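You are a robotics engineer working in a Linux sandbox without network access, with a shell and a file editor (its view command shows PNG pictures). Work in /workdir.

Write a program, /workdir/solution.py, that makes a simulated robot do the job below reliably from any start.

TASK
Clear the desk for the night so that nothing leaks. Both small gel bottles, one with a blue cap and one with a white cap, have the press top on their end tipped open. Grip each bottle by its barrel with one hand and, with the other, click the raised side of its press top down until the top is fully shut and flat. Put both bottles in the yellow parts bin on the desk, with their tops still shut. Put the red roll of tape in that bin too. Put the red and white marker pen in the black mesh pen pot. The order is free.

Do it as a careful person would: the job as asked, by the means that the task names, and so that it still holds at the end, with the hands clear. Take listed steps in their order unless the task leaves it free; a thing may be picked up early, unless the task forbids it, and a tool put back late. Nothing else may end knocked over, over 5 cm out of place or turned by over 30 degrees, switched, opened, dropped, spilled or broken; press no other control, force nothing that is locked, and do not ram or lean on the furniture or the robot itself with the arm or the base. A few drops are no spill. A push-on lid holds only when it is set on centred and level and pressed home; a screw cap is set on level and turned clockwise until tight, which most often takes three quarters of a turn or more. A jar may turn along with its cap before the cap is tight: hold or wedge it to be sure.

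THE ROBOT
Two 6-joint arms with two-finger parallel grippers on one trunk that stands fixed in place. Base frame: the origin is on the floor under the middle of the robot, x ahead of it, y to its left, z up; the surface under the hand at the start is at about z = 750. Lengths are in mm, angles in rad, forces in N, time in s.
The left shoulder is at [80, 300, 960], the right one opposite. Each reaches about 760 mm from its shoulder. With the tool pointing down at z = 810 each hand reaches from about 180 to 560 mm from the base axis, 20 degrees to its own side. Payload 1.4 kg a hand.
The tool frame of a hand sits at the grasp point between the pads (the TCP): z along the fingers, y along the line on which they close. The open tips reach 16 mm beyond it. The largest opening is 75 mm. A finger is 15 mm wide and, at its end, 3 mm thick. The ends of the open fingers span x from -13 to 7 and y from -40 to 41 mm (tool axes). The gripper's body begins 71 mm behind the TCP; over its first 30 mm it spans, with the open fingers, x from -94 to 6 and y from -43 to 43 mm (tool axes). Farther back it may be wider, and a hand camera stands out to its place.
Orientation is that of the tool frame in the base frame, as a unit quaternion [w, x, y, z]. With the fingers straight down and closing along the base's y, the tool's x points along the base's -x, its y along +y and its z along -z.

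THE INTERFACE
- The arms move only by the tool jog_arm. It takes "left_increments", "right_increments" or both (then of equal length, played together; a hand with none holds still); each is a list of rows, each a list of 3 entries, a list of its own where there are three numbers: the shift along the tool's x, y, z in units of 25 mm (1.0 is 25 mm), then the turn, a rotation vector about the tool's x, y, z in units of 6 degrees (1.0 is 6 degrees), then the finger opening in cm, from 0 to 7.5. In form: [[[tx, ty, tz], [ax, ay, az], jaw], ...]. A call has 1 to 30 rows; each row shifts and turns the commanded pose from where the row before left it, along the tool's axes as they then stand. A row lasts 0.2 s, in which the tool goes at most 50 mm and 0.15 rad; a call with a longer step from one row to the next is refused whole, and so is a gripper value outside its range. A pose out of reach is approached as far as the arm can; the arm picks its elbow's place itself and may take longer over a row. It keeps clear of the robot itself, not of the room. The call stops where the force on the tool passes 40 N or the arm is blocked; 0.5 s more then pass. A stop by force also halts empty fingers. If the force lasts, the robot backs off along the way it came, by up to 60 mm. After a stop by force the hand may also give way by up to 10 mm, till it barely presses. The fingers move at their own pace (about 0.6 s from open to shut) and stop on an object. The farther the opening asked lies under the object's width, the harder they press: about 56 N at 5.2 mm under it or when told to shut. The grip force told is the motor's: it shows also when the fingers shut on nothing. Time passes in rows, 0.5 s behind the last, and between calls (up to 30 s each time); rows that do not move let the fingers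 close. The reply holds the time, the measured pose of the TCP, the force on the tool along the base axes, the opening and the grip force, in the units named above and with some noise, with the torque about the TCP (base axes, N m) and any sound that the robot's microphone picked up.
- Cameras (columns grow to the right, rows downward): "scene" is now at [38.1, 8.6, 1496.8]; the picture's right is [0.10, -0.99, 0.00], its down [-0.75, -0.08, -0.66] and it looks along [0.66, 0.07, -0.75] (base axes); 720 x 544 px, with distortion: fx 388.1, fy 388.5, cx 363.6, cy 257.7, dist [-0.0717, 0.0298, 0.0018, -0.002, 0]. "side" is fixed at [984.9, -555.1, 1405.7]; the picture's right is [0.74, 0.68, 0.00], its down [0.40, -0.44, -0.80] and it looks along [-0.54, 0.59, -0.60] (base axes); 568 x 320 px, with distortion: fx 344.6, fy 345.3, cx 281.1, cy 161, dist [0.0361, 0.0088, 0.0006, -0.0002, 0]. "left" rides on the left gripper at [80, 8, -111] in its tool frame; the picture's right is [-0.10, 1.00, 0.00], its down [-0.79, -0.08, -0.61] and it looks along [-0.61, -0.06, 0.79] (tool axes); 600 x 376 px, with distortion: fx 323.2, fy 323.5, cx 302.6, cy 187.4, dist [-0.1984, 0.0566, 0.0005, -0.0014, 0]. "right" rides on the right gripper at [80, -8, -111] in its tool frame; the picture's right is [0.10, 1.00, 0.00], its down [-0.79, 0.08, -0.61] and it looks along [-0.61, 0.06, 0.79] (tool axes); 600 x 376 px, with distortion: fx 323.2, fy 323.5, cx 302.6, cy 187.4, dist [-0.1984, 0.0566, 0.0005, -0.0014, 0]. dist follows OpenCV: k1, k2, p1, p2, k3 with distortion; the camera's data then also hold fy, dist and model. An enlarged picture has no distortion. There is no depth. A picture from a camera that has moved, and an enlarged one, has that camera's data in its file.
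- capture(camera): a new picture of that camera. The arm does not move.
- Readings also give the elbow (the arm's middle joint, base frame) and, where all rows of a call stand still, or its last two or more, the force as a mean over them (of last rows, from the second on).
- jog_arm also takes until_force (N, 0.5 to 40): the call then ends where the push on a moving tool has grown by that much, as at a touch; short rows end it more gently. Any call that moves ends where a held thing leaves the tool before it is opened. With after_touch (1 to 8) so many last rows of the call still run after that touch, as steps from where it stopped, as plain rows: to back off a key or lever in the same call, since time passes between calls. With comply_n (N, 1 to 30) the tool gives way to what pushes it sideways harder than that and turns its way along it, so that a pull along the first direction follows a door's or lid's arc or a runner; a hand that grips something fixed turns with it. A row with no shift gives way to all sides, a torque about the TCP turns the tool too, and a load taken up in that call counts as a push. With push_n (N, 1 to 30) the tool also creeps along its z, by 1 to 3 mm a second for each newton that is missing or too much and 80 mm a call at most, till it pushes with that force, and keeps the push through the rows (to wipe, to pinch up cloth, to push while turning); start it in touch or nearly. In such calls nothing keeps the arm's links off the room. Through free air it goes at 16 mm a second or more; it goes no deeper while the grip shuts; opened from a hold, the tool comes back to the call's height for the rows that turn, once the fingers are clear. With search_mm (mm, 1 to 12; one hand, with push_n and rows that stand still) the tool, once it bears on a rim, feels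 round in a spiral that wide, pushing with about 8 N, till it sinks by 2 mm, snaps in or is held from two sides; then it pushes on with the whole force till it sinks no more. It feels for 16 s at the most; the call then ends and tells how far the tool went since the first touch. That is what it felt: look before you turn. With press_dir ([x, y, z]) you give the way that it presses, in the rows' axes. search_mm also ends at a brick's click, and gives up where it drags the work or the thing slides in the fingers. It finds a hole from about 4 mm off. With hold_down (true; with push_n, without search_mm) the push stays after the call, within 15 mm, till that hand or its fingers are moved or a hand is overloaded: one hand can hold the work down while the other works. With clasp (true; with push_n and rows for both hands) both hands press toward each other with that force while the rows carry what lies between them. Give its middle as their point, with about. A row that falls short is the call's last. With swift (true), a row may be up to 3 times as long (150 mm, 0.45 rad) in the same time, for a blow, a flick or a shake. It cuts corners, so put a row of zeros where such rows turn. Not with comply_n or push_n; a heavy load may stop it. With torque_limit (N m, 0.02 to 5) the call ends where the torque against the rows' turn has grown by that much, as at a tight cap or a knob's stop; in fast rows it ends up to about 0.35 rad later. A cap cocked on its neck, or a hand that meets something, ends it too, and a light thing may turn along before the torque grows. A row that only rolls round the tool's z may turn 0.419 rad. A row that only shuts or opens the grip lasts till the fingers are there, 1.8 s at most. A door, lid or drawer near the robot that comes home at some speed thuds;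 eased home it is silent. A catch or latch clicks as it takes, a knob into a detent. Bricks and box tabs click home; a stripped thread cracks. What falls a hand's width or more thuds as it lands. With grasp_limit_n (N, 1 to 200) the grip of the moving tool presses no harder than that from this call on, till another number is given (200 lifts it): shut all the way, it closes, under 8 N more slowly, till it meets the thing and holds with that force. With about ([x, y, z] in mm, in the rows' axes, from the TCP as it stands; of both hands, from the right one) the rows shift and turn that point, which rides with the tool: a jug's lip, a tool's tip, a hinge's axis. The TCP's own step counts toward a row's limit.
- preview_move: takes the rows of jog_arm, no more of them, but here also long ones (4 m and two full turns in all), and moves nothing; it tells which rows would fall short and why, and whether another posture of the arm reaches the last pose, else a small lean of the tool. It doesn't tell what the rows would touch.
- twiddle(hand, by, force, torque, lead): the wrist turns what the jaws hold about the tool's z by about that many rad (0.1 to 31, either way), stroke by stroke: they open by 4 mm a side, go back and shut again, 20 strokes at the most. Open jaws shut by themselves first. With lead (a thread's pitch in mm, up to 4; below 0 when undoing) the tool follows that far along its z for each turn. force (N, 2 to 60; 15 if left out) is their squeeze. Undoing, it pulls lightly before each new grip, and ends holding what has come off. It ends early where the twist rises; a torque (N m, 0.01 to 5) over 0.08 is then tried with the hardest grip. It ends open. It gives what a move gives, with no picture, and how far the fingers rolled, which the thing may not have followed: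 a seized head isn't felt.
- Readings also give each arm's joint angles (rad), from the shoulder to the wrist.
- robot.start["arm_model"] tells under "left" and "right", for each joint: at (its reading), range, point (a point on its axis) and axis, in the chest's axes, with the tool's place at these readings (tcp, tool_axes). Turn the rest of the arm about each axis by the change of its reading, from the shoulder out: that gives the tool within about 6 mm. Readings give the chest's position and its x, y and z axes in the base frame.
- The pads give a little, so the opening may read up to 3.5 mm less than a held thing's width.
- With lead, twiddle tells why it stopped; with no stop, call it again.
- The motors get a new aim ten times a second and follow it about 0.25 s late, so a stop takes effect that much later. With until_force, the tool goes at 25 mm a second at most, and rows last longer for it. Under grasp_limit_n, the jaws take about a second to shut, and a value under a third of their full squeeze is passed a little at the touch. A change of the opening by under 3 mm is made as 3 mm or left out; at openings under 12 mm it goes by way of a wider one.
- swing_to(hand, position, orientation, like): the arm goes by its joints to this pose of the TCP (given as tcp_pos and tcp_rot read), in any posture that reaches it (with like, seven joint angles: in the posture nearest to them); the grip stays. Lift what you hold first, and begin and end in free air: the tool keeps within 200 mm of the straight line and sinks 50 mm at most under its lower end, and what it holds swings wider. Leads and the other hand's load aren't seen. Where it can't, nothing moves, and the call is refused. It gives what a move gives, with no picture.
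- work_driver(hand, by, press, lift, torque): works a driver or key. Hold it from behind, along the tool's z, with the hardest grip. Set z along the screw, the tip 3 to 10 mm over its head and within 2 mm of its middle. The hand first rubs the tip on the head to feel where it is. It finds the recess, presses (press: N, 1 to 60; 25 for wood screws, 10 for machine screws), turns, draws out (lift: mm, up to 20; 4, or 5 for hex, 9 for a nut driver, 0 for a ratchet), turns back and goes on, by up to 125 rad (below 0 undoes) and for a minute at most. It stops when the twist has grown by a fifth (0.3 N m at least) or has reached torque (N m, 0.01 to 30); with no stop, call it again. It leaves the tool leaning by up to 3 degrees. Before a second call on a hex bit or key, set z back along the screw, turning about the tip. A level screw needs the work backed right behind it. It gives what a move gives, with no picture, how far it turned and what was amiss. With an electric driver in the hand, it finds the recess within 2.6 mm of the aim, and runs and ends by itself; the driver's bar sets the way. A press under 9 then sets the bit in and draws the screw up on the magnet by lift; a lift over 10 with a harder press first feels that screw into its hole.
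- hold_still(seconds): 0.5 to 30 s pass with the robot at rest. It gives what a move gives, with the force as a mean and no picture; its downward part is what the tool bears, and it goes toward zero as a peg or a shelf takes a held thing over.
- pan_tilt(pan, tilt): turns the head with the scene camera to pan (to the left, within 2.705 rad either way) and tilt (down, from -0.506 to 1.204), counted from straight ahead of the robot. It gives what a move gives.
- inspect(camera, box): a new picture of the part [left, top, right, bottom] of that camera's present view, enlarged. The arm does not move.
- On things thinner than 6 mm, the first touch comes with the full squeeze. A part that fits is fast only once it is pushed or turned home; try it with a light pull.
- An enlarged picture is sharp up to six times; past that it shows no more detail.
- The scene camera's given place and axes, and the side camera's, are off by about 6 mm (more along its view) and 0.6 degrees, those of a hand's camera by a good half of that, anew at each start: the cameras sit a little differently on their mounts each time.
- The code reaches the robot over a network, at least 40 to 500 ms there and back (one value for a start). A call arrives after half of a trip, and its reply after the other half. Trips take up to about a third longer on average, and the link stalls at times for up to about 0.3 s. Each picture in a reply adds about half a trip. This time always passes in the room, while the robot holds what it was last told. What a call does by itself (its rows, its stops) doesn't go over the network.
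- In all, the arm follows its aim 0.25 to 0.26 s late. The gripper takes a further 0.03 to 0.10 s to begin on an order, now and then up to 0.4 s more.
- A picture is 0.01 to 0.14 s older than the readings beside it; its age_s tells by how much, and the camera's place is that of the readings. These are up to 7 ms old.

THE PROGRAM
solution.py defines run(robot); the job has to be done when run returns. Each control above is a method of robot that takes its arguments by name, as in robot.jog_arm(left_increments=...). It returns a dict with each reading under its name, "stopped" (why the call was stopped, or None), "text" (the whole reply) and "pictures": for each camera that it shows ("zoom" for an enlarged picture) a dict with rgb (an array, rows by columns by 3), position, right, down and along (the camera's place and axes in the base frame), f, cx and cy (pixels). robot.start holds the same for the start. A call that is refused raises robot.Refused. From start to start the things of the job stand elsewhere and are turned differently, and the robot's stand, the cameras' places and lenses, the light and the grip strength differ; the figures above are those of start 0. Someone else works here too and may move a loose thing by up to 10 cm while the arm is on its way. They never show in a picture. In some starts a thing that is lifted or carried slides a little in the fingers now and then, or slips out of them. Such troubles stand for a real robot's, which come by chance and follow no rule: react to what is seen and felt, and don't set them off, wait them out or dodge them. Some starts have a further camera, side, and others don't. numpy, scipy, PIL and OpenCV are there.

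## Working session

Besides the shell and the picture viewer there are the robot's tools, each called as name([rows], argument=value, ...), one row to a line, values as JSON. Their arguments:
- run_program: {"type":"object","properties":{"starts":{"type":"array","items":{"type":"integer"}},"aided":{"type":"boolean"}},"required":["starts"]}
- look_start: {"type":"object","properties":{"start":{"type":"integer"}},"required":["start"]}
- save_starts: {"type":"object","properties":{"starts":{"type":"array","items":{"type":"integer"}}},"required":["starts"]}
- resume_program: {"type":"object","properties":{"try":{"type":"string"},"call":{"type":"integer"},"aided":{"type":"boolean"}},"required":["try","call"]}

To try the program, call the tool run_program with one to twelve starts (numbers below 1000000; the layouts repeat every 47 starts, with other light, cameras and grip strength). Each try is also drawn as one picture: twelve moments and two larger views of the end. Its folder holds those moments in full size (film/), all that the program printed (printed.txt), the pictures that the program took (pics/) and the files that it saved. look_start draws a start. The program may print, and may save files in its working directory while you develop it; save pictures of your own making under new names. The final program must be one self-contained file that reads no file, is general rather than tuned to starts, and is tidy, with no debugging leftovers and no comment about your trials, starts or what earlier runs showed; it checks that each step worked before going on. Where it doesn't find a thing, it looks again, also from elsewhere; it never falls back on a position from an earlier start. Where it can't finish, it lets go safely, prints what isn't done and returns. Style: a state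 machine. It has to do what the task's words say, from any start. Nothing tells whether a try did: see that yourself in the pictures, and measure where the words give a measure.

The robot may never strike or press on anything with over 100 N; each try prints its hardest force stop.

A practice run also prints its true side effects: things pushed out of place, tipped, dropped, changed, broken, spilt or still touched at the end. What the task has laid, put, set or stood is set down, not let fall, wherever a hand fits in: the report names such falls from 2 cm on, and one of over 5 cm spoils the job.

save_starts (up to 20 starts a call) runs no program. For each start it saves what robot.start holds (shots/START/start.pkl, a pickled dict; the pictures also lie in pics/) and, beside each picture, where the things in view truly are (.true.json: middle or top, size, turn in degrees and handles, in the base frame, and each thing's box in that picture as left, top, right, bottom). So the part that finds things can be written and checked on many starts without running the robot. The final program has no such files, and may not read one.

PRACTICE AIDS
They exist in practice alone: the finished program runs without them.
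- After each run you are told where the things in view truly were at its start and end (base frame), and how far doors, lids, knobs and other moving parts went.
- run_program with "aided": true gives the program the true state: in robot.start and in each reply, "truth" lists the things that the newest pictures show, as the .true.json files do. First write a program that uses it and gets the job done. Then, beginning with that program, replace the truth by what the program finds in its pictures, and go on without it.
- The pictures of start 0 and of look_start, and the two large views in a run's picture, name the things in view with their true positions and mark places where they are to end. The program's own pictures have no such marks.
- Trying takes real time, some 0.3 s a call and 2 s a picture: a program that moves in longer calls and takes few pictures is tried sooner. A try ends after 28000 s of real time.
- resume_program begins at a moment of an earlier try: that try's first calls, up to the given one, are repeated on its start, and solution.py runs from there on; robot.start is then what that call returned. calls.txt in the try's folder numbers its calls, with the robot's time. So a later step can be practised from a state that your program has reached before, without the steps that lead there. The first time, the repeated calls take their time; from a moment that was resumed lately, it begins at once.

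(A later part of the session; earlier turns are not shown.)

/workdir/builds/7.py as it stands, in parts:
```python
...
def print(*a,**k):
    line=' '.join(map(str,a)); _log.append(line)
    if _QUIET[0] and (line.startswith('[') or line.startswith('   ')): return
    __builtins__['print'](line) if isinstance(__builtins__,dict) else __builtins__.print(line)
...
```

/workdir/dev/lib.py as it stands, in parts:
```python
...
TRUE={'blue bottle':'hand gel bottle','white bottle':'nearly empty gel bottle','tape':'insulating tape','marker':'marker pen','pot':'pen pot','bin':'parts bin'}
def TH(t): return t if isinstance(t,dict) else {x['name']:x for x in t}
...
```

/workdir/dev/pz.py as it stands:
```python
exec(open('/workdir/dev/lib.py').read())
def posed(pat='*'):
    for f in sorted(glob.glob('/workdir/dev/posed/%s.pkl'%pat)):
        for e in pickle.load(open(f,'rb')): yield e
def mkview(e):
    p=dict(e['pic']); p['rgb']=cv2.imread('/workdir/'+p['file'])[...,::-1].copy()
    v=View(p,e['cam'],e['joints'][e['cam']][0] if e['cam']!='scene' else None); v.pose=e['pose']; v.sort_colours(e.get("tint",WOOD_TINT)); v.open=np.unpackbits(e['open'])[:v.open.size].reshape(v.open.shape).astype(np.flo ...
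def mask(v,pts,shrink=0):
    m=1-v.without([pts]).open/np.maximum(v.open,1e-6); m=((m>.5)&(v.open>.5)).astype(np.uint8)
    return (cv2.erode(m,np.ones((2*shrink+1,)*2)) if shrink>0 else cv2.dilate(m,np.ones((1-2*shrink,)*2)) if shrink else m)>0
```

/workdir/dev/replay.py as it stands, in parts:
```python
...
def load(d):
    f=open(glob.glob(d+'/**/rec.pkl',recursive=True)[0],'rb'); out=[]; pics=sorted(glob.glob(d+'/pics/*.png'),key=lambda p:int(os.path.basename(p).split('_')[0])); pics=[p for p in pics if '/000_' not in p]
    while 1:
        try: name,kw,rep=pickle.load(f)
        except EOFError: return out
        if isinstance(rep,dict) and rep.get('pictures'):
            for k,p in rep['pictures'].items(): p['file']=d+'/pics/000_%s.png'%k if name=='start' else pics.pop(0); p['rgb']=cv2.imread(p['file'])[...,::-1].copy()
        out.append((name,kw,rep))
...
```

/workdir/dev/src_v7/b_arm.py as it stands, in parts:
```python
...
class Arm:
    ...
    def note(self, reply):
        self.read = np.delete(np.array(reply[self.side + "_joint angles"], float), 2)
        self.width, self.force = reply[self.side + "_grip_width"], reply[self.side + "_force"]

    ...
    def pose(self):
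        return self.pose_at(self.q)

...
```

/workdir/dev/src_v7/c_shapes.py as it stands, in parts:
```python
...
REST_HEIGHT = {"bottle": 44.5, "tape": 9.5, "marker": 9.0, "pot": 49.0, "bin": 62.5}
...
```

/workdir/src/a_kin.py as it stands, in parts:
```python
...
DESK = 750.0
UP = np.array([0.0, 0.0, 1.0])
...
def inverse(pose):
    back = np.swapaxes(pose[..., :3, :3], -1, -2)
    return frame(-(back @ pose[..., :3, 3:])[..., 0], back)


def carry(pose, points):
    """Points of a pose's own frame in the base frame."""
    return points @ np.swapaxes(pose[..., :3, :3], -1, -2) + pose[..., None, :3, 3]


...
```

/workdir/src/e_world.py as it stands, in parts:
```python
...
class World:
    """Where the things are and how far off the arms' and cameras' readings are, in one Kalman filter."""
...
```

```bash
cd /workdir; cat > dev/h1.py <<'EOF'
# in-hand drift: true centre of a held thing in the tool frame, at the grip and at later pictures
exec(open('/workdir/dev/pz.py').read())
from replay import load
class R: pass
for f in sorted(glob.glob('/workdir/dev/posed/%s.pkl'%sys.argv[1])):
    E=pickle.load(open(f,'rb')); d=E[0]['run']; L=load('/workdir/'+d); r=R(); r.start=L[0][2]; w=World(r); by={e['call']:e for e in E}
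    w.errors[:]=E[len(E)//2]['errors']; tr={}; held={}
    for i,(name,kw,rep) in enumerate(L):
        if not isinstance(rep,dict): continue
        if 'left_tcp_pos' in rep:
            for a in w.arms.values(): a.note(rep)
        if rep.get('stopped') and 'left the tool' in rep['stopped']: print('   ',i,'SLIP')
        now=TH(rep.get('truth') or {}); tr.update(now)
        for s,a in w.arms.items():
            rows=kw.get(s+'_increments')
            if rows and 'grasp_limit_n' in kw:
                held.pop(s,None)
                if rows[-1][2]==0 and a.width>10:
                    n=min([n for n in TRUE if TRUE[n] in tr and n not in('bin','pot')],key=lambda n:np.linalg.norm(tr[TRUE[n]]['centre']-a.pose[:3,3]))
                    held[s]=(n,carry(inverse(a.pose),np.array([tr[TRUE[n]]['centre']]))[0],a.pose[:3,:3].T@UP,i,a.width)
            if s in held and TRUE[held[s][0]] in now:
                n,c0,up,i0,w0=held[s]; x=now[TRUE[n]]; c=carry(inverse(a.pose),np.array([x['centre']]))[0]
                if x['centre'][2]>DESK+REST_HEIGHT[n.split()[-1]]+3:
                    print(d[5:],i0,i,n,'grip',c0,'drift',c-c0,'tilt',x.get('tilt'),'expected %.0f'%np.degrees(np.arccos((a.pose[:3,:3]@up)[2])),'w',w0,a.width)
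EOF
export OMP_NUM_THREADS=1; python3 dev/h1.py '*'
```

```text
018_start1 47 48 tape grip [ 0.3 21.9  7.7] drift [0.  0.5 0. ] tilt 0 expected 0 w 15.8 15.8
018_start1 47 49 tape grip [ 0.3 21.9  7.7] drift [-0.2 -2.1  1.2] tilt 21 expected 24 w 15.8 15.2
018_start1 47 50 tape grip [ 0.3 21.9  7.7] drift [-0.2 -2.1  1.2] tilt 21 expected 24 w 15.8 15.2
018_start1 47 51 tape grip [ 0.3 21.9  7.7] drift [-2.   0.1  3. ] tilt 2 expected 2 w 15.8 15.2
018_start1 47 52 tape grip [ 0.3 21.9  7.7] drift [-1.8 -0.   2.7] tilt 4 expected 0 w 15.8 15.2
018_start1 47 53 tape grip [ 0.3 21.9  7.7] drift [-1.8 -0.   2.7] tilt 4 expected 0 w 15.8 15.2
018_start1 47 54 tape grip [ 0.3 21.9  7.7] drift [-1.5  1.4  2.9] tilt 3 expected 1 w 15.8 15.2
018_start1 47 55 tape grip [ 0.3 21.9  7.7] drift [-1.4  1.2  2.3] tilt 2 expected 2 w 15.8 15.2
018_start1 47 56 tape grip [ 0.3 21.9  7.7] drift [-2.2  1.5  2.3] tilt 3 expected 1 w 15.8 15.2
018_start1 47 57 tape grip [ 0.3 21.9  7.7] drift [-2.2  1.   2.5] tilt 3 expected 1 w 15.8 15.2
018_start1 76 77 tape grip [ -1.1 -23.6   7.8] drift [0.9 0.  0.3] tilt 1 expected 0 w 15.2 15.2
018_start1 76 78 tape grip [ -1.1 -23.6   7.8] drift [-1.6  1.4  0.6] tilt 13 expected 14 w 15.2 15.2
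018_start1 76 79 tape grip [ -1.1 -23.6   7.8] drift [-1.6  1.4  0.6] tilt 13 expected 14 w 15.2 15.2
018_start1 76 80 tape grip [ -1.1 -23.6   7.8] drift [-1.8  1.1  1. ] tilt 14 expected 14 w 15.2 15.2
018_start1 76 81 tape grip [ -1.1 -23.6   7.8] drift [-1.2  1.7  1. ] tilt 13 expected 14 w 15.2 15.2
018_start1 76 82 tape grip [ -1.1 -23.6   7.8] drift [-1.4  1.4  0.6] tilt 13 expected 14 w 15.2 15.2
018_start1 76 83 tape grip [ -1.1 -23.6   7.8] drift [-2.4  0.7  0.6] tilt 14 expected 15 w 15.2 15.2
018_start1 76 84 tape grip [ -1.1 -23.6   7.8] drift [0.6 2.4 0.6] tilt 14 expected 14 w 15.2 15.2
018_start1 76 85 tape grip [ -1.1 -23.6   7.8] drift [ 1.7  3.5 -0.1] tilt 13 expected 14 w 15.2 15.2
018_start1 76 86 tape grip [ -1.1 -23.6   7.8] drift [0.1 1.5 1.1] tilt 14 expected 14 w 15.2 15.2
018_start1 76 87 tape grip [ -1.1 -23.6   7.8] drift [-1.3  0.8  1.3] tilt 14 expected 15 w 15.2 15.2
018_start1 76 88 tape grip [ -1.1 -23.6   7.8] drift [0.1 1.  1. ] tilt 14 expected 14 w 15.2 15.2
018_start1 76 89 tape grip [ -1.1 -23.6   7.8] drift [-0.1  1.7  0.2] tilt 13 expected 14 w 15.2 15.2
018_start1 76 90 tape grip [ -1.1 -23.6   7.8] drift [-1.   1.2  0.2] tilt 13 expected 14 w 15.2 15.2
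018_start1 107 108 white bottle grip [32.   2.2 42.7] drift [-0.4 -1.  -1.2] tilt 3 expected 0 w 22.8 22.8
018_start1 107 109 white bottle grip [32.   2.2 42.7] drift [-2.6 -0.1  0.3] tilt 5 expected 2 w 22.8 22.8
018_start1 107 110 white bottle grip [32.   2.2 42.7] drift [-2.6 -0.1  0.3] tilt 5 expected 2 w 22.8 22.8
018_start1 107 111 white bottle grip [32.   2.2 42.7] drift [-2.7 -0.  -0.3] tilt 4 expected 1 w 22.8 22.8
018_start1 107 112 white bottle grip [32.   2.2 42.7] drift [-2.7  1.  -0.3] tilt 4 expected 1 w 22.8 22.8
018_start1 107 113 white bottle grip [32.   2.2 42.7] drift [-1.9  0.4  0.4] tilt 3 expected 0 w 22.8 22.8
018_start1 107 114 white bottle grip [32.   2.2 42.7] drift [-1.3  0.6 -0.7] tilt 3 expected 1 w 22.8 22.8
018_start1 107 115 white bottle grip [32.   2.2 42.7] drift [-2.2  0.6 -0.2] tilt 3 expected 0 w 22.8 22.8
018_start1 163 164 blue bottle grip [32.7 -2.3 25.8] drift [2.9 0.5 1.9] tilt 7 expected 1 w 21.0 21.0
018_start1 163 165 blue bottle grip [32.7 -2.3 25.8] drift [2.6 3.  0.3] tilt 9 expected 1 w 21.0 21.0
018_start1 163 166 blue bottle grip [32.7 -2.3 25.8] drift [2.6 3.  0.3] tilt 9 expected 1 w 21.0 21.0
018_start1 163 167 blue bottle grip [32.7 -2.3 25.8] drift [3.7 3.  2. ] tilt 6 expected 2 w 21.0 21.0
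018_start1 163 168 blue bottle grip [32.7 -2.3 25.8] drift [2.6 3.1 1.3] tilt 10 expected 3 w 21.0 21.0
018_start1 163 169 blue bottle grip [32.7 -2.3 25.8] drift [4.  2.1 1.8] tilt 8 expected 0 w 21.0 21.0
018_start1 163 170 blue bottle grip [32.7 -2.3 25.8] drift [1.8 0.4 2.4] tilt 8 expected 1 w 21.0 21.0
018_start1 163 171 blue bottle grip [32.7 -2.3 25.8] drift [2.2 2.2 1.7] tilt 9 expected 1 w 21.0 21.0
018_start1 163 173 blue bottle grip [32.7 -2.3 25.8] drift [3.5 2.7 1.4] tilt 8 expected 1 w 21.0 21.0
018_start1 163 174 blue bottle grip [32.7 -2.3 25.8] drift [3.3 1.1 1.9] tilt 9 expected 2 w 21.0 21.0
018_start1 163 175 blue bottle grip [32.7 -2.3 25.8] drift [1.4 2.8 0.3] tilt 8 expected 0 w 21.0 21.0
018_start1 163 176 blue bottle grip [32.7 -2.3 25.8] drift [1.5 1.2 1.6] tilt 9 expected 1 w 21.0 21.0
018_start1 192 193 blue bottle grip [17.8 -2.6 49.4] drift [-0.2  0.3  0.8] tilt 2 expected 0 w 22.5 22.5
018_start1 192 194 blue bottle grip [17.8 -2.6 49.4] drift [-1.7  4.   1.3] tilt 1 expected 1 w 22.5 22.5
018_start1 192 195 blue bottle grip [17.8 -2.6 49.4] drift [-1.4  4.   2.2] tilt 1 expected 1 w 22.5 22.5
018_start1 192 196 blue bottle grip [17.8 -2.6 49.4] drift [-0.8  4.   2.9] tilt 2 expected 2 w 22.5 22.5
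018_start1 192 197 blue bottle grip [17.8 -2.6 49.4] drift [-1.   4.1  1.4] tilt 1 expected 1 w 22.5 22.5
018_start1 192 198 blue bottle grip [17.8 -2.6 49.4] drift [-0.4  4.6  1.7] tilt 1 expected 0 w 22.5 22.5
018_start1 192 199 blue bottle grip [17.8 -2.6 49.4] drift [-1.5  4.2  0.6] tilt 2 expected 2 w 22.5 22.5
018_start1 192 200 blue bottle grip [17.8 -2.6 49.4] drift [-1.4  4.5  2.6] tilt 1 expected 1 w 22.5 22.5
018_start1 192 201 blue bottle grip [17.8 -2.6 49.4] drift [-2.1  2.7  3.4] tilt 1 expected 0 w 22.5 22.5
018_start1 255 256 blue bottle grip [38.   1.4 30.9] drift [1.5 0.6 1.5] tilt 0 expected 0 w 22.5 22.5
018_start1 255 257 blue bottle grip [38.   1.4 30.9] drift [-0.6 -0.2 -0.5] tilt 1 expected 1 w 22.5 22.5
018_start1 255 258 blue bottle grip [38.   1.4 30.9] drift [-0.6 -0.2 -0.5] tilt 1 expected 1 w 22.5 22.5
018_start1 255 259 blue bottle grip [38.   1.4 30.9] drift [-0.6 -0.2 -0.5] tilt 1 expected 1 w 22.5 22.5
018_start1 255 260 blue bottle grip [38.   1.4 30.9] drift [-2.3 -1.8  1.5] tilt 0 expected 0 w 22.5 22.5
018_start1 255 261 blue bottle grip [38.   1.4 30.9] drift [ 0.1 -0.4  1.3] tilt 0 expected 0 w 22.5 22.5
018_start1 255 262 blue bottle grip [38.   1.4 30.9] drift [0.1 0.4 0.5] tilt 0 expected 0 w 22.5 22.5
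018_start1 255 263 blue bottle grip [38.   1.4 30.9] drift [0.5 0.2 0.8] tilt 0 expected 0 w 22.5 22.5
018_start1 255 264 blue bottle grip [38.   1.4 30.9] drift [ 1.7  0.4 -0.3] tilt 0 expected 1 w 22.5 22.5
018_start1 255 265 blue bottle grip [38.   1.4 30.9] drift [-1.4 -2.7  2.2] tilt 0 expected 0 w 22.5 22.5
018_start1 255 266 blue bottle grip [38.   1.4 30.9] drift [-0.  -0.3  0.3] tilt 1 expected 1 w 22.5 22.5
018_start1 312 313 white bottle grip [28.7  1.6 44.6] drift [ 1.9 -0.5  3.1] tilt 1 expected 1 w 22.5 22.2
018_start1 312 314 white bottle grip [28.7  1.6 44.6] drift [ 2.1 -2.1  1.9] tilt 1 expected 1 w 22.5 22.2
018_start1 312 315 white bottle grip [28.7  1.6 44.6] drift [ 2.1 -2.1  1.9] tilt 1 expected 1 w 22.5 22.2
018_start1 312 316 white bottle grip [28.7  1.6 44.6] drift [ 1.4 -0.9  1.1] tilt 1 expected 0 w 22.5 22.2
018_start1 312 317 white bottle grip [28.7  1.6 44.6] drift [ 2.8 -1.3  2.1] tilt 0 expected 0 w 22.5 22.2
018_start1 312 318 white bottle grip [28.7  1.6 44.6] drift [ 2.2 -0.2  1.3] tilt 0 expected 1 w 22.5 22.2
018_start1 312 319 white bottle grip [28.7  1.6 44.6] drift [ 2.2 -2.2  1.8] tilt 1 expected 1 w 22.5 22.2
018_start1 312 320 white bottle grip [28.7  1.6 44.6] drift [ 1.3 -2.8  1.7] tilt 1 expected 1 w 22.5 22.2
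018_start1 355 356 marker grip [50.3  2.5  7.6] drift [-0.1  0.6  0.8] tilt 2 expected 0 w 16.0 16.0
018_start1 355 357 marker grip [50.3  2.5  7.6] drift [-0.4 -1.8 -2.8] tilt 83 expected 83 w 16.0 16.0
018_start1 355 358 marker grip [50.3  2.5  7.6] drift [-0.4 -1.8 -2.8] tilt 83 expected 83 w 16.0 16.0
018_start1 355 359 marker grip [50.3  2.5  7.6] drift [-0.4 -1.8 -2.8] tilt 83 expected 83 w 16.0 16.0
018_start1 355 360 marker grip [50.3  2.5  7.6] drift [-0.5 -0.8 -3.2] tilt 84 expected 84 w 16.0 16.0
018_start1 355 361 marker grip [50.3  2.5  7.6] drift [-0.3 -0.7 -1.7] tilt 84 expected 84 w 16.0 16.0
018_start1 355 362 marker grip [50.3  2.5  7.6] drift [-2.6 -1.6 -3.1] tilt 84 expected 83 w 16.0 16.0
018_start1 355 363 marker grip [50.3  2.5  7.6] drift [-2.8  0.  -1.1] tilt 84 expected 84 w 16.0 16.0
018_start1 355 364 marker grip [50.3  2.5  7.6] drift [-2.1 -0.2 -1.6] tilt 84 expected 83 w 16.0 16.0
018_start12 59 60 tape grip [  1.2 -21.9   9.9] drift [-0.7 -0.8  1.2] tilt 0 expected 0 w 15.3 15.3
018_start12 59 61 tape grip [  1.2 -21.9   9.9] drift [-3.1 -1.   1.1] tilt 15 expected 15 w 15.3 15.1
018_start12 59 62 tape grip [  1.2 -21.9   9.9] drift [-3.1 -1.   1.1] tilt 15 expected 15 w 15.3 15.1
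018_start12 59 63 tape grip [  1.2 -21.9   9.9] drift [-3.3 -0.8  1.1] tilt 16 expected 17 w 15.3 15.1
018_start12 59 64 tape grip [  1.2 -21.9   9.9] drift [-2.6  0.6  0.5] tilt 14 expected 15 w 15.3 15.1
018_start12 59 65 tape grip [  1.2 -21.9   9.9] drift [-4.5 -2.8  0.8] tilt 16 expected 16 w 15.3 15.1
018_start12 59 66 tape grip [  1.2 -21.9   9.9] drift [-2.6 -0.3  1.5] tilt 15 expected 16 w 15.3 15.1
018_start12 59 67 tape grip [  1.2 -21.9   9.9] drift [-2.8 -0.8  0.7] tilt 15 expected 16 w 15.3 15.1
018_start12 59 68 tape grip [  1.2 -21.9   9.9] drift [-3.  -3.3  1. ] tilt 16 expected 16 w 15.3 15.1
018_start12 59 69 tape grip [  1.2 -21.9   9.9] drift [-1.9 -1.   0.8] tilt 16 expected 16 w 15.3 15.1
018_start12 59 70 tape grip [  1.2 -21.9   9.9] drift [-2.2 -3.4  1.6] tilt 15 expected 16 w 15.3 15.1
018_start12 59 71 tape grip [  1.2 -21.9   9.9] drift [-3.1 -0.5 -0.2] tilt 16 expected 16 w 15.3 15.1
018_start12 59 72 tape grip [  1.2 -21.9   9.9] drift [-3.  -2.8  1.3] tilt 15 expected 15 w 15.3 15.1
018_start12 59 73 tape grip [  1.2 -21.9   9.9] drift [-2.8 -1.9  0.3] tilt 16 expected 17 w 15.3 15.1
018_start12 59 74 tape grip [  1.2 -21.9   9.9] drift [-2.9 -0.6 -0.4] tilt 15 expected 17 w 15.3 15.1
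018_start12 91 92 white bottle grip [19.7  1.3 42.7] drift [-1.   0.  -0.2] tilt 1 expected 0 w 22.4 22.4
018_start12 91 93 white bottle grip [19.7  1.3 42.7] drift [ 0.3 -0.7  0.8] tilt 1 expected 0 w 22.4 22.4
018_start12 91 94 white bottle grip [19.7  1.3 42.7] drift [ 0.3 -0.7  0.8] tilt 1 expected 0 w 22.4 22.4
018_start12 91 95 white bottle grip [19.7  1.3 42.7] drift [-0.5  0.7 -0.1] tilt 1 expected 0 w 22.4 22.4
018_start12 91 96 white bottle grip [19.7  1.3 42.7] drift [ 0.4 -0.6 -0.1] tilt 1 expected 0 w 22.4 22.4
018_start12 91 97 white bottle grip [19.7  1.3 42.7] drift [-0.7 -2.3  1.7] tilt 1 expected 1 w 22.4 22.4
018_start12 91 98 white bottle grip [19.7  1.3 42.7] drift [-0.2 -0.7  1. ] tilt 1 expected 0 w 22.4 22.4
018_start12 91 99 white bottle grip [19.7  1.3 42.7] drift [ 0.2 -0.1  0.9] tilt 1 expected 0 w 22.4 22.4
018_start12 91 100 white bottle grip [19.7  1.3 42.7] drift [0.9 0.6 0.1] tilt 1 expected 0 w 22.4 22.4
018_start12 91 101 white bottle grip [19.7  1.3 42.7] drift [0.8 0.2 0.3] tilt 1 expected 1 w 22.4 22.4
018_start12 91 102 white bottle grip [19.7  1.3 42.7] drift [ 0.8 -0.7  1. ] tilt 2 expected 1 w 22.4 22.4
018_start12 91 103 white bottle grip [19.7  1.3 42.7] drift [-1.1 -1.8  0.6] tilt 1 expected 1 w 22.4 22.4
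018_start12 91 104 white bottle grip [19.7  1.3 42.7] drift [ 0.4 -0.3  0.8] tilt 1 expected 0 w 22.4 22.4
018_start12 176 177 white bottle grip [34.   0.2 30.5] drift [ 0.4 -1.5  0.6] tilt 0 expected 0 w 22.6 22.6
018_start12 176 178 white bottle grip [34.   0.2 30.5] drift [-2.7 -1.1  0.5] tilt 1 expected 1 w 22.6 22.6
018_start12 176 179 white bottle grip [34.   0.2 30.5] drift [-2.7 -1.1  0.5] tilt 1 expected 1 w 22.6 22.6
018_start12 176 180 white bottle grip [34.   0.2 30.5] drift [-2.7 -1.1  0.5] tilt 1 expected 1 w 22.6 22.6
018_start12 176 181 white bottle grip [34.   0.2 30.5] drift [-2.9 -1.9  0.6] tilt 0 expected 0 w 22.6 22.6
018_start12 176 182 white bottle grip [34.   0.2 30.5] drift [-1.4  0.5  1. ] tilt 0 expected 0 w 22.6 22.6
018_start12 176 183 white bottle grip [34.   0.2 30.5] drift [-2.5 -2.7  1.8] tilt 1 expected 1 w 22.6 22.6
018_start12 176 184 white bottle grip [34.   0.2 30.5] drift [-0.4  0.8  1.6] tilt 0 expected 0 w 22.6 22.6
018_start12 176 185 white bottle grip [34.   0.2 30.5] drift [-1.9 -2.9  1.9] tilt 0 expected 1 w 22.6 22.6
018_start12 176 186 white bottle grip [34.   0.2 30.5] drift [-0.7  1.1  1.8] tilt 1 expected 0 w 22.6 22.6
018_start12 176 187 white bottle grip [34.   0.2 30.5] drift [-2.9 -2.7  1.7] tilt 0 expected 0 w 22.6 22.6
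018_start12 204 205 blue bottle grip [34.2 -1.5 26.6] drift [ 0.6 -1.1  0.2] tilt 1 expected 1 w 22.8 22.8
018_start12 204 206 blue bottle grip [34.2 -1.5 26.6] drift [0.3 1.5 1.6] tilt 2 expected 1 w 22.8 22.8
018_start12 204 207 blue bottle grip [34.2 -1.5 26.6] drift [0.3 1.5 1.6] tilt 2 expected 1 w 22.8 22.8
018_start12 204 208 blue bottle grip [34.2 -1.5 26.6] drift [0.2 2.5 1.7] tilt 2 expected 1 w 22.8 22.8
018_start12 204 209 blue bottle grip [34.2 -1.5 26.6] drift [ 0.2 -0.2  0.4] tilt 1 expected 1 w 22.8 22.8
018_start12 204 210 blue bottle grip [34.2 -1.5 26.6] drift [-0.2  1.9  2.8] tilt 2 expected 0 w 22.8 22.8
018_start12 204 211 blue bottle grip [34.2 -1.5 26.6] drift [0.1 1.1 1.8] tilt 1 expected 0 w 22.8 22.8
018_start12 204 212 blue bottle grip [34.2 -1.5 26.6] drift [0.2 1.3 1. ] tilt 2 expected 0 w 22.8 22.8
018_start12 204 213 blue bottle grip [34.2 -1.5 26.6] drift [0.1 0.9 1. ] tilt 1 expected 1 w 22.8 22.8
018_start12 204 214 blue bottle grip [34.2 -1.5 26.6] drift [0.1 2.3 1.8] tilt 2 expected 1 w 22.8 22.8
018_start12 204 215 blue bottle grip [34.2 -1.5 26.6] drift [1.3 1.5 1.4] tilt 2 expected 0 w 22.8 22.8
018_start12 263 264 blue bottle grip [44.8 -0.6 20.7] drift [ 0.8 -0.2  0.5] tilt 1 expected 0 w 22.6 22.6
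018_start12 263 265 blue bottle grip [44.8 -0.6 20.7] drift [-2.1 -4.   1. ] tilt 1 expected 1 w 22.6 22.4
018_start12 263 266 blue bottle grip [44.8 -0.6 20.7] drift [-2.1 -4.   1. ] tilt 1 expected 1 w 22.6 22.4
018_start12 263 267 blue bottle grip [44.8 -0.6 20.7] drift [-2.1 -4.   1. ] tilt 1 expected 1 w 22.6 22.4
018_start12 263 268 blue bottle grip [44.8 -0.6 20.7] drift [-1.7 -1.   2.3] tilt 2 expected 0 w 22.6 22.4
018_start12 263 269 blue bottle grip [44.8 -0.6 20.7] drift [-3.5  0.5  1.6] tilt 1 expected 1 w 22.6 22.4
018_start12 263 270 blue bottle grip [44.8 -0.6 20.7] drift [-2.3 -2.   0.8] tilt 2 expected 0 w 22.6 22.4
018_start12 263 271 blue bottle grip [44.8 -0.6 20.7] drift [-2.3 -0.1  1.7] tilt 2 expected 1 w 22.6 22.4
018_start12 263 272 blue bottle grip [44.8 -0.6 20.7] drift [-0.6 -2.   1.2] tilt 1 expected 0 w 22.6 22.4
018_start12 263 273 blue bottle grip [44.8 -0.6 20.7] drift [-1.8 -0.7  1.6] tilt 2 expected 0 w 22.6 22.4
018_start12 263 274 blue bottle grip [44.8 -0.6 20.7] drift [-2.7 -1.1  1.3] tilt 2 expected 0 w 22.6 22.4
018_start12 288 289 marker grip [-39.6  -2.6  32.2] drift [0.8 0.  0.5] tilt 3 expected 0 w 15.8 15.6
018_start12 288 290 marker grip [-39.6  -2.6  32.2] drift [-0.6  2.   2.5] tilt 90 expected 88 w 15.8 15.6
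< truncated lines 145-768 >
... -1.8  1.8] tilt 1 expected 1 w 22.4 22.4
028_start41 166 173 white bottle grip [34.8  0.4 33.2] drift [ 3.4 -5.1  1. ] tilt 0 expected 0 w 22.4 22.4
028_start41 166 174 white bottle grip [34.8  0.4 33.2] drift [ 3.4 -4.4  0.3] tilt 1 expected 1 w 22.4 22.4
028_start41 166 175 white bottle grip [34.8  0.4 33.2] drift [ 2.2 -3.5  0.4] tilt 0 expected 0 w 22.4 22.4
028_start41 166 176 white bottle grip [34.8  0.4 33.2] drift [ 1.5 -5.1 -1.5] tilt 0 expected 0 w 22.4 22.4
028_start41 166 177 white bottle grip [34.8  0.4 33.2] drift [ 1.6 -4.5 -1.2] tilt 0 expected 0 w 22.4 22.4
028_start41 166 178 white bottle grip [34.8  0.4 33.2] drift [ 0.5 -3.5 -1.4] tilt 0 expected 0 w 22.4 22.4
028_start41 166 179 white bottle grip [34.8  0.4 33.2] drift [ 1.8 -3.5 -1. ] tilt 1 expected 1 w 22.4 22.4
028_start41 201 202 blue bottle grip [28.3  2.  41.2] drift [0.5 0.7 0.6] tilt 1 expected 1 w 22.4 22.4
028_start41 201 203 blue bottle grip [28.3  2.  41.2] drift [0.5 0.2 0.5] tilt 1 expected 0 w 22.4 22.4
028_start41 201 204 blue bottle grip [28.3  2.  41.2] drift [2.4 0.3 3.8] tilt 1 expected 1 w 22.4 22.4
028_start41 201 205 blue bottle grip [28.3  2.  41.2] drift [2.4 0.2 3.8] tilt 1 expected 1 w 22.4 22.4
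028_start41 201 206 blue bottle grip [28.3  2.  41.2] drift [2.4 0.2 3.8] tilt 1 expected 1 w 22.4 22.4
028_start41 201 207 blue bottle grip [28.3  2.  41.2] drift [0.6 2.5 4.6] tilt 2 expected 1 w 22.4 22.4
028_start41 201 208 blue bottle grip [28.3  2.  41.2] drift [0.9 2.1 4.4] tilt 1 expected 1 w 22.4 22.4
028_start41 201 209 blue bottle grip [28.3  2.  41.2] drift [0.6 2.3 4.2] tilt 1 expected 0 w 22.4 22.4
028_start41 201 210 blue bottle grip [28.3  2.  41.2] drift [-0.6  1.1  4.1] tilt 1 expected 0 w 22.4 22.4
028_start41 201 211 blue bottle grip [28.3  2.  41.2] drift [ 2.  -0.5  4.2] tilt 1 expected 0 w 22.4 22.4
028_start41 201 212 blue bottle grip [28.3  2.  41.2] drift [ 0.7 -0.3  3.9] tilt 1 expected 0 w 22.4 22.4
028_start41 270 271 blue bottle grip [40.1 -1.7 31.9] drift [ 1.  -0.6  0.3] tilt 1 expected 1 w 22.4 22.4
028_start41 270 272 blue bottle grip [40.1 -1.7 31.9] drift [ 2.4 -0.8 -0.8] tilt 1 expected 1 w 22.4 22.4
028_start41 270 273 blue bottle grip [40.1 -1.7 31.9] drift [-1.5 -1.   0.5] tilt 2 expected 2 w 22.4 22.4
028_start41 270 274 blue bottle grip [40.1 -1.7 31.9] drift [-2.2 -2.4 -0.1] tilt 2 expected 2 w 22.4 22.4
028_start41 270 275 blue bottle grip [40.1 -1.7 31.9] drift [-2.2 -2.4 -0.1] tilt 2 expected 2 w 22.4 22.4
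028_start41 270 276 blue bottle grip [40.1 -1.7 31.9] drift [-2.8 -1.9  0.6] tilt 2 expected 2 w 22.4 22.4
028_start41 270 277 blue bottle grip [40.1 -1.7 31.9] drift [ 0.  -1.1  0.7] tilt 2 expected 2 w 22.4 22.4
028_start41 270 278 blue bottle grip [40.1 -1.7 31.9] drift [0.4 0.5 1.9] tilt 2 expected 2 w 22.4 22.4
028_start41 270 279 blue bottle grip [40.1 -1.7 31.9] drift [-0.1 -2.   1.2] tilt 2 expected 2 w 22.4 22.4
028_start41 270 280 blue bottle grip [40.1 -1.7 31.9] drift [ 0.1 -0.1  1.7] tilt 1 expected 1 w 22.4 22.4
028_start41 270 281 blue bottle grip [40.1 -1.7 31.9] drift [-0.7  0.2 -0. ] tilt 2 expected 2 w 22.4 22.4
028_start41 270 282 blue bottle grip [40.1 -1.7 31.9] drift [-1.2  0.9 -0.5] tilt 2 expected 2 w 22.4 22.4
028_start41 270 283 blue bottle grip [40.1 -1.7 31.9] drift [-1.5  1.4 -0.2] tilt 2 expected 2 w 22.4 22.4
028_start41 270 284 blue bottle grip [40.1 -1.7 31.9] drift [-0.8  1.2 -0.4] tilt 2 expected 1 w 22.4 22.4
028_start41 270 285 blue bottle grip [40.1 -1.7 31.9] drift [-0.9  2.5 -0.2] tilt 1 expected 1 w 22.4 22.4
028_start41 270 286 blue bottle grip [40.1 -1.7 31.9] drift [ 0.1  0.3 -0.4] tilt 2 expected 1 w 22.4 22.4
028_start41 270 287 blue bottle grip [40.1 -1.7 31.9] drift [-0.6  1.1 -0.3] tilt 1 expected 1 w 22.4 22.4
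028_start41 270 288 blue bottle grip [40.1 -1.7 31.9] drift [-0.6  2.2 -1.4] tilt 1 expected 1 w 22.4 22.4
028_start41 270 289 blue bottle grip [40.1 -1.7 31.9] drift [-0.9  1.8 -1.1] tilt 1 expected 0 w 22.4 22.4
028_start41 332 333 marker grip [45.8  0.2 22.4] drift [ 0.1 -0.1 -0.4] tilt 1 expected 0 w 19.6 19.6
028_start41 332 334 marker grip [45.8  0.2 22.4] drift [-0.7  0.4 -0.8] tilt 1 expected 0 w 19.6 19.6
028_start41 332 335 marker grip [45.8  0.2 22.4] drift [ 4.6  0.6 -2. ] tilt 92 expected 92 w 19.6 19.6
028_start41 332 336 marker grip [45.8  0.2 22.4] drift [ 4.   0.9 -2.2] tilt 92 expected 92 w 19.6 19.6
028_start41 332 337 marker grip [45.8  0.2 22.4] drift [ 4.   0.9 -2.2] tilt 92 expected 92 w 19.6 19.6
028_start41 332 338 marker grip [45.8  0.2 22.4] drift [ 4.   0.9 -2.2] tilt 92 expected 92 w 19.6 19.6
028_start41 332 339 marker grip [45.8  0.2 22.4] drift [ 6.   1.3 -2. ] tilt 92 expected 92 w 19.6 19.6
028_start41 332 340 marker grip [45.8  0.2 22.4] drift [ 5.8  1.7 -1.7] tilt 92 expected 92 w 19.6 19.6
028_start41 332 341 marker grip [45.8  0.2 22.4] drift [ 3.9  0.6 -2.1] tilt 93 expected 93 w 19.6 19.6
028_start41 332 342 marker grip [45.8  0.2 22.4] drift [ 5.4  0.5 -1.2] tilt 92 expected 92 w 19.6 19.6
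028_start41 332 343 marker grip [45.8  0.2 22.4] drift [ 5.3  0.2 -1.7] tilt 92 expected 92 w 19.6 19.6
028_start41 332 344 marker grip [45.8  0.2 22.4] drift [ 3.9  0.2 -1.6] tilt 92 expected 92 w 19.6 19.6
028_start41 332 345 marker grip [45.8  0.2 22.4] drift [ 6.6  0.7 -1.6] tilt 93 expected 93 w 19.6 19.6
028_start41 332 346 marker grip [45.8  0.2 22.4] drift [ 4.4  0.3 -1.1] tilt 94 expected 94 w 19.6 19.6
028_start41 332 347 marker grip [45.8  0.2 22.4] drift [ 4.7  0.7 -1. ] tilt 93 expected 93 w 19.6 19.6
028_start9 80 81 tape grip [  0.3 -24.3   9.8] drift [0.8 0.3 0.4] tilt 1 expected 1 w 15.4 15.4
028_start9 80 82 tape grip [  0.3 -24.3   9.8] drift [0.3 0.2 0.5] tilt 0 expected 0 w 15.4 15.4
028_start9 80 83 tape grip [  0.3 -24.3   9.8] drift [-1.1 -2.  -0.5] tilt 12 expected 13 w 15.4 15.4
028_start9 80 84 tape grip [  0.3 -24.3   9.8] drift [-0.5  0.5 -0.3] tilt 12 expected 13 w 15.4 15.4
028_start9 80 85 tape grip [  0.3 -24.3   9.8] drift [-0.5  0.5 -0.3] tilt 12 expected 13 w 15.4 15.4
028_start9 80 86 tape grip [  0.3 -24.3   9.8] drift [0.2 1.2 0.4] tilt 13 expected 13 w 15.4 15.4
028_start9 80 87 tape grip [  0.3 -24.3   9.8] drift [-0.5  0.7 -0.6] tilt 12 expected 13 w 15.4 15.4
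028_start9 80 88 tape grip [  0.3 -24.3   9.8] drift [0.4 0.7 0.9] tilt 12 expected 13 w 15.4 15.4
028_start9 80 89 tape grip [  0.3 -24.3   9.8] drift [0.5 0.7 0.8] tilt 11 expected 13 w 15.4 15.1
028_start9 80 90 tape grip [  0.3 -24.3   9.8] drift [-0.3 -1.4 -0.3] tilt 11 expected 13 w 15.4 15.1
028_start9 80 91 tape grip [  0.3 -24.3   9.8] drift [-0.3 -1.5 -0.2] tilt 11 expected 13 w 15.4 15.1
028_start9 80 92 tape grip [  0.3 -24.3   9.8] drift [-1.5 -1.7 -0.5] tilt 11 expected 13 w 15.4 15.1
028_start9 80 93 tape grip [  0.3 -24.3   9.8] drift [-1.5 -2.1 -0.5] tilt 11 expected 13 w 15.4 15.1
028_start9 80 94 tape grip [  0.3 -24.3   9.8] drift [-0.7 -0.6 -0. ] tilt 11 expected 13 w 15.4 15.1
028_start9 80 95 tape grip [  0.3 -24.3   9.8] drift [-1.6 -2.2 -0.3] tilt 11 expected 13 w 15.4 15.1
028_start9 80 96 tape grip [  0.3 -24.3   9.8] drift [-1.2 -0.7  0.4] tilt 11 expected 13 w 15.4 15.1
028_start9 116 117 white bottle grip [19.6  0.5 48.8] drift [0.4 1.6 0.5] tilt 0 expected 0 w 22.3 22.3
028_start9 116 118 white bottle grip [19.6  0.5 48.8] drift [0.2 0.5 0.3] tilt 0 expected 0 w 22.3 22.3
028_start9 116 119 white bottle grip [19.6  0.5 48.8] drift [-0.6 -0.6  0.9] tilt 1 expected 1 w 22.3 22.3
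028_start9 116 120 white bottle grip [19.6  0.5 48.8] drift [ 2.  -1.3  2.6] tilt 1 expected 1 w 22.3 22.3
028_start9 116 121 white bottle grip [19.6  0.5 48.8] drift [ 2.  -1.3  2.6] tilt 1 expected 1 w 22.3 22.3
028_start9 116 122 white bottle grip [19.6  0.5 48.8] drift [ 1.2 -0.6  0.7] tilt 1 expected 1 w 22.3 22.3
028_start9 116 123 white bottle grip [19.6  0.5 48.8] drift [ 1.2 -0.6 -0. ] tilt 1 expected 0 w 22.3 22.3
028_start9 116 124 white bottle grip [19.6  0.5 48.8] drift [ 1.5 -1.   1.1] tilt 1 expected 1 w 22.3 22.3
028_start9 116 125 white bottle grip [19.6  0.5 48.8] drift [-0.3 -0.2  1.8] tilt 1 expected 1 w 22.3 22.3
028_start9 116 126 white bottle grip [19.6  0.5 48.8] drift [ 0.6 -1.1  0.7] tilt 1 expected 1 w 22.3 22.3
028_start9 185 186 white bottle grip [40.3 -0.6 26.3] drift [ 1.5 -0.4  0.3] tilt 1 expected 0 w 22.6 22.6
028_start9 185 187 white bottle grip [40.3 -0.6 26.3] drift [ 1.9 -0.1  1. ] tilt 1 expected 0 w 22.6 22.6
028_start9 185 188 white bottle grip [40.3 -0.6 26.3] drift [ 0.5 -3.9 -1.9] tilt 1 expected 0 w 22.6 22.6
028_start9 185 189 white bottle grip [40.3 -0.6 26.3] drift [ 0.5 -0.2 -1.7] tilt 1 expected 0 w 22.6 22.6
028_start9 185 190 white bottle grip [40.3 -0.6 26.3] drift [ 0.5 -0.2 -1.7] tilt 1 expected 0 w 22.6 22.6
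028_start9 185 191 white bottle grip [40.3 -0.6 26.3] drift [ 0.5 -0.2 -1.7] tilt 1 expected 0 w 22.6 22.6
028_start9 185 192 white bottle grip [40.3 -0.6 26.3] drift [ 0.6  0.4 -1.6] tilt 1 expected 0 w 22.6 22.6
028_start9 185 193 white bottle grip [40.3 -0.6 26.3] drift [ 2.1 -0.6  0.1] tilt 2 expected 2 w 22.6 22.6
028_start9 185 194 white bottle grip [40.3 -0.6 26.3] drift [ 0.5  0.4 -1. ] tilt 1 expected 0 w 22.6 22.6
028_start9 185 195 white bottle grip [40.3 -0.6 26.3] drift [ 0.3 -0.1 -0.6] tilt 1 expected 0 w 22.6 22.6
028_start9 185 196 white bottle grip [40.3 -0.6 26.3] drift [ 0.4 -0.7 -1. ] tilt 1 expected 0 w 22.6 22.6
028_start9 185 197 white bottle grip [40.3 -0.6 26.3] drift [ 2.3 -0.3 -0.6] tilt 1 expected 0 w 22.6 22.6
028_start9 185 198 white bottle grip [40.3 -0.6 26.3] drift [-0.3  0.2 -0.4] tilt 1 expected 1 w 22.6 22.6
028_start9 185 199 white bottle grip [40.3 -0.6 26.3] drift [ 0.2 -3.8 -1.6] tilt 1 expected 0 w 22.6 22.6
028_start9 220 221 blue bottle grip [23.6  1.7 46.5] drift [-0.4  0.3  0.3] tilt 2 expected 1 w 22.5 22.5
028_start9 220 222 blue bottle grip [23.6  1.7 46.5] drift [0.7 0.1 0.5] tilt 2 expected 1 w 22.5 22.5
028_start9 220 223 blue bottle grip [23.6  1.7 46.5] drift [1.3 0.3 2.2] tilt 2 expected 1 w 22.5 22.5
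028_start9 220 224 blue bottle grip [23.6  1.7 46.5] drift [0.7 0.4 2.5] tilt 2 expected 0 w 22.5 22.5
028_start9 220 225 blue bottle grip [23.6  1.7 46.5] drift [0.7 0.4 2.5] tilt 2 expected 0 w 22.5 22.5
028_start9 220 226 blue bottle grip [23.6  1.7 46.5] drift [-0.7  0.9  1.6] tilt 2 expected 1 w 22.5 22.5
028_start9 220 227 blue bottle grip [23.6  1.7 46.5] drift [-0.3  0.7  1.2] tilt 2 expected 1 w 22.5 22.5
028_start9 220 228 blue bottle grip [23.6  1.7 46.5] drift [-0.3  0.7  1.2] tilt 2 expected 1 w 22.5 22.5
028_start9 220 229 blue bottle grip [23.6  1.7 46.5] drift [-0.4  0.1  0.4] tilt 2 expected 0 w 22.5 22.5
028_start9 220 230 blue bottle grip [23.6  1.7 46.5] drift [ 1.1 -0.4  0.1] tilt 2 expected 0 w 22.5 22.5
028_start9 220 231 blue bottle grip [23.6  1.7 46.5] drift [ 0.8 -0.9 -0.2] tilt 2 expected 0 w 22.5 22.5
028_start9 288 289 blue bottle grip [28.2 -0.4 44. ] drift [ 0.4  0.2 -0.1] tilt 1 expected 1 w 22.6 22.6
028_start9 288 290 blue bottle grip [28.2 -0.4 44. ] drift [0.9 0.1 0.7] tilt 1 expected 1 w 22.6 22.6
028_start9 288 291 blue bottle grip [28.2 -0.4 44. ] drift [-2.5 -3.1 -2.7] tilt 2 expected 1 w 22.6 22.6
028_start9 288 292 blue bottle grip [28.2 -0.4 44. ] drift [-1.3 -2.9 -2.8] tilt 1 expected 1 w 22.6 22.6
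028_start9 288 293 blue bottle grip [28.2 -0.4 44. ] drift [-1.3 -2.9 -2.8] tilt 1 expected 1 w 22.6 22.6
028_start9 288 294 blue bottle grip [28.2 -0.4 44. ] drift [-0.9 -3.  -1.8] tilt 1 expected 1 w 22.6 22.6
028_start9 288 295 blue bottle grip [28.2 -0.4 44. ] drift [-1.8  0.4 -2.3] tilt 1 expected 1 w 22.6 22.6
028_start9 288 296 blue bottle grip [28.2 -0.4 44. ] drift [-2.  -3.1 -1.6] tilt 2 expected 2 w 22.6 22.6
028_start9 288 297 blue bottle grip [28.2 -0.4 44. ] drift [-1.7  0.5 -2.2] tilt 2 expected 2 w 22.6 22.6
028_start9 288 298 blue bottle grip [28.2 -0.4 44. ] drift [-1.7 -0.6 -2. ] tilt 1 expected 1 w 22.6 22.6
028_start9 288 299 blue bottle grip [28.2 -0.4 44. ] drift [-1.8  0.5 -1.7] tilt 1 expected 1 w 22.6 22.6
028_start9 288 300 blue bottle grip [28.2 -0.4 44. ] drift [-0.9  0.6 -1.4] tilt 1 expected 1 w 22.6 22.6
028_start9 288 301 blue bottle grip [28.2 -0.4 44. ] drift [-0.6  0.8 -1. ] tilt 1 expected 1 w 22.6 22.6
028_start9 288 302 blue bottle grip [28.2 -0.4 44. ] drift [-2.   1.4 -2.8] tilt 1 expected 2 w 22.6 22.6
028_start9 288 303 blue bottle grip [28.2 -0.4 44. ] drift [-1.7  0.4 -1.7] tilt 1 expected 1 w 22.6 22.6
028_start9 389 389 marker grip [-5.4  0.8 23. ] drift [0. 0. 0.] tilt 1 expected 0 w 15.8 15.8
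028_start9 389 390 marker grip [-5.4  0.8 23. ] drift [ 1.8 -0.1  1.1] tilt 1 expected 1 w 15.8 15.8
028_start9 389 391 marker grip [-5.4  0.8 23. ] drift [ 0.9 -0.1  0.9] tilt 1 expected 0 w 15.8 15.8
028_start9 389 392 marker grip [-5.4  0.8 23. ] drift [0.6 1.  1.4] tilt 1 expected 0 w 15.8 15.8
028_start9 389 393 marker grip [-5.4  0.8 23. ] drift [1.1 1.1 1.3] tilt 1 expected 1 w 15.8 15.8
028_start9 389 394 marker grip [-5.4  0.8 23. ] drift [1.1 1.1 1.3] tilt 1 expected 1 w 15.8 15.8
028_start9 389 395 marker grip [-5.4  0.8 23. ] drift [0.7 1.8 1. ] tilt 1 expected 1 w 15.8 15.8
028_start9 389 396 marker grip [-5.4  0.8 23. ] drift [0.1 0.2 1. ] tilt 1 expected 1 w 15.8 15.8
028_start9 389 397 marker grip [-5.4  0.8 23. ] drift [ 0.8 -0.   1.9] tilt 1 expected 1 w 15.8 15.8
028_start9 389 398 marker grip [-5.4  0.8 23. ] drift [-0.4  0.1  1.7] tilt 1 expected 1 w 15.8 15.8
028_start9 438 439 marker grip [43.9  0.1 20.6] drift [-0.3  0.2  1.3] tilt 1 expected 0 w 19.6 19.6
028_start9 438 440 marker grip [43.9  0.1 20.6] drift [-0.1  0.1  1.9] tilt 0 expected 0 w 19.6 19.6
028_start9 438 441 marker grip [43.9  0.1 20.6] drift [ 6.1  4.7 -2.9] tilt 93 expected 93 w 19.6 19.6
028_start9 438 442 marker grip [43.9  0.1 20.6] drift [ 6.4  3.8 -3.7] tilt 93 expected 93 w 19.6 19.6
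028_start9 438 443 marker grip [43.9  0.1 20.6] drift [ 6.4  3.8 -3.7] tilt 93 expected 93 w 19.6 19.6
028_start9 438 444 marker grip [43.9  0.1 20.6] drift [ 6.3  3.1 -2.9] tilt 93 expected 93 w 19.6 19.6
028_start9 438 445 marker grip [43.9  0.1 20.6] drift [ 7.1  5.5 -2.3] tilt 93 expected 93 w 19.6 19.6
028_start9 438 446 marker grip [43.9  0.1 20.6] drift [ 6.   5.1 -3.2] tilt 93 expected 93 w 19.6 19.6
028_start9 438 447 marker grip [43.9  0.1 20.6] drift [ 6.4  3.7 -2.8] tilt 92 expected 92 w 19.6 19.6
028_start9 438 448 marker grip [43.9  0.1 20.6] drift [ 6.2  2.9 -3.1] tilt 93 expected 93 w 19.6 19.6
028_start9 438 449 marker grip [43.9  0.1 20.6] drift [ 4.9  3.4 -2.8] tilt 93 expected 92 w 19.6 19.6
028_start9 438 450 marker grip [43.9  0.1 20.6] drift [ 6.4  4.2 -3.2] tilt 93 expected 93 w 19.6 19.6
028_start9 438 451 marker grip [43.9  0.1 20.6] drift [ 6.8  4.4 -3.5] tilt 93 expected 93 w 19.6 19.6
028_start9 438 452 marker grip [43.9  0.1 20.6] drift [ 5.6  3.3 -3.1] tilt 94 expected 94 w 19.6 19.6
028_start9 438 453 marker grip [43.9  0.1 20.6] drift [ 5.3  2.8 -2.8] tilt 94 expected 94 w 19.6 19.6
```

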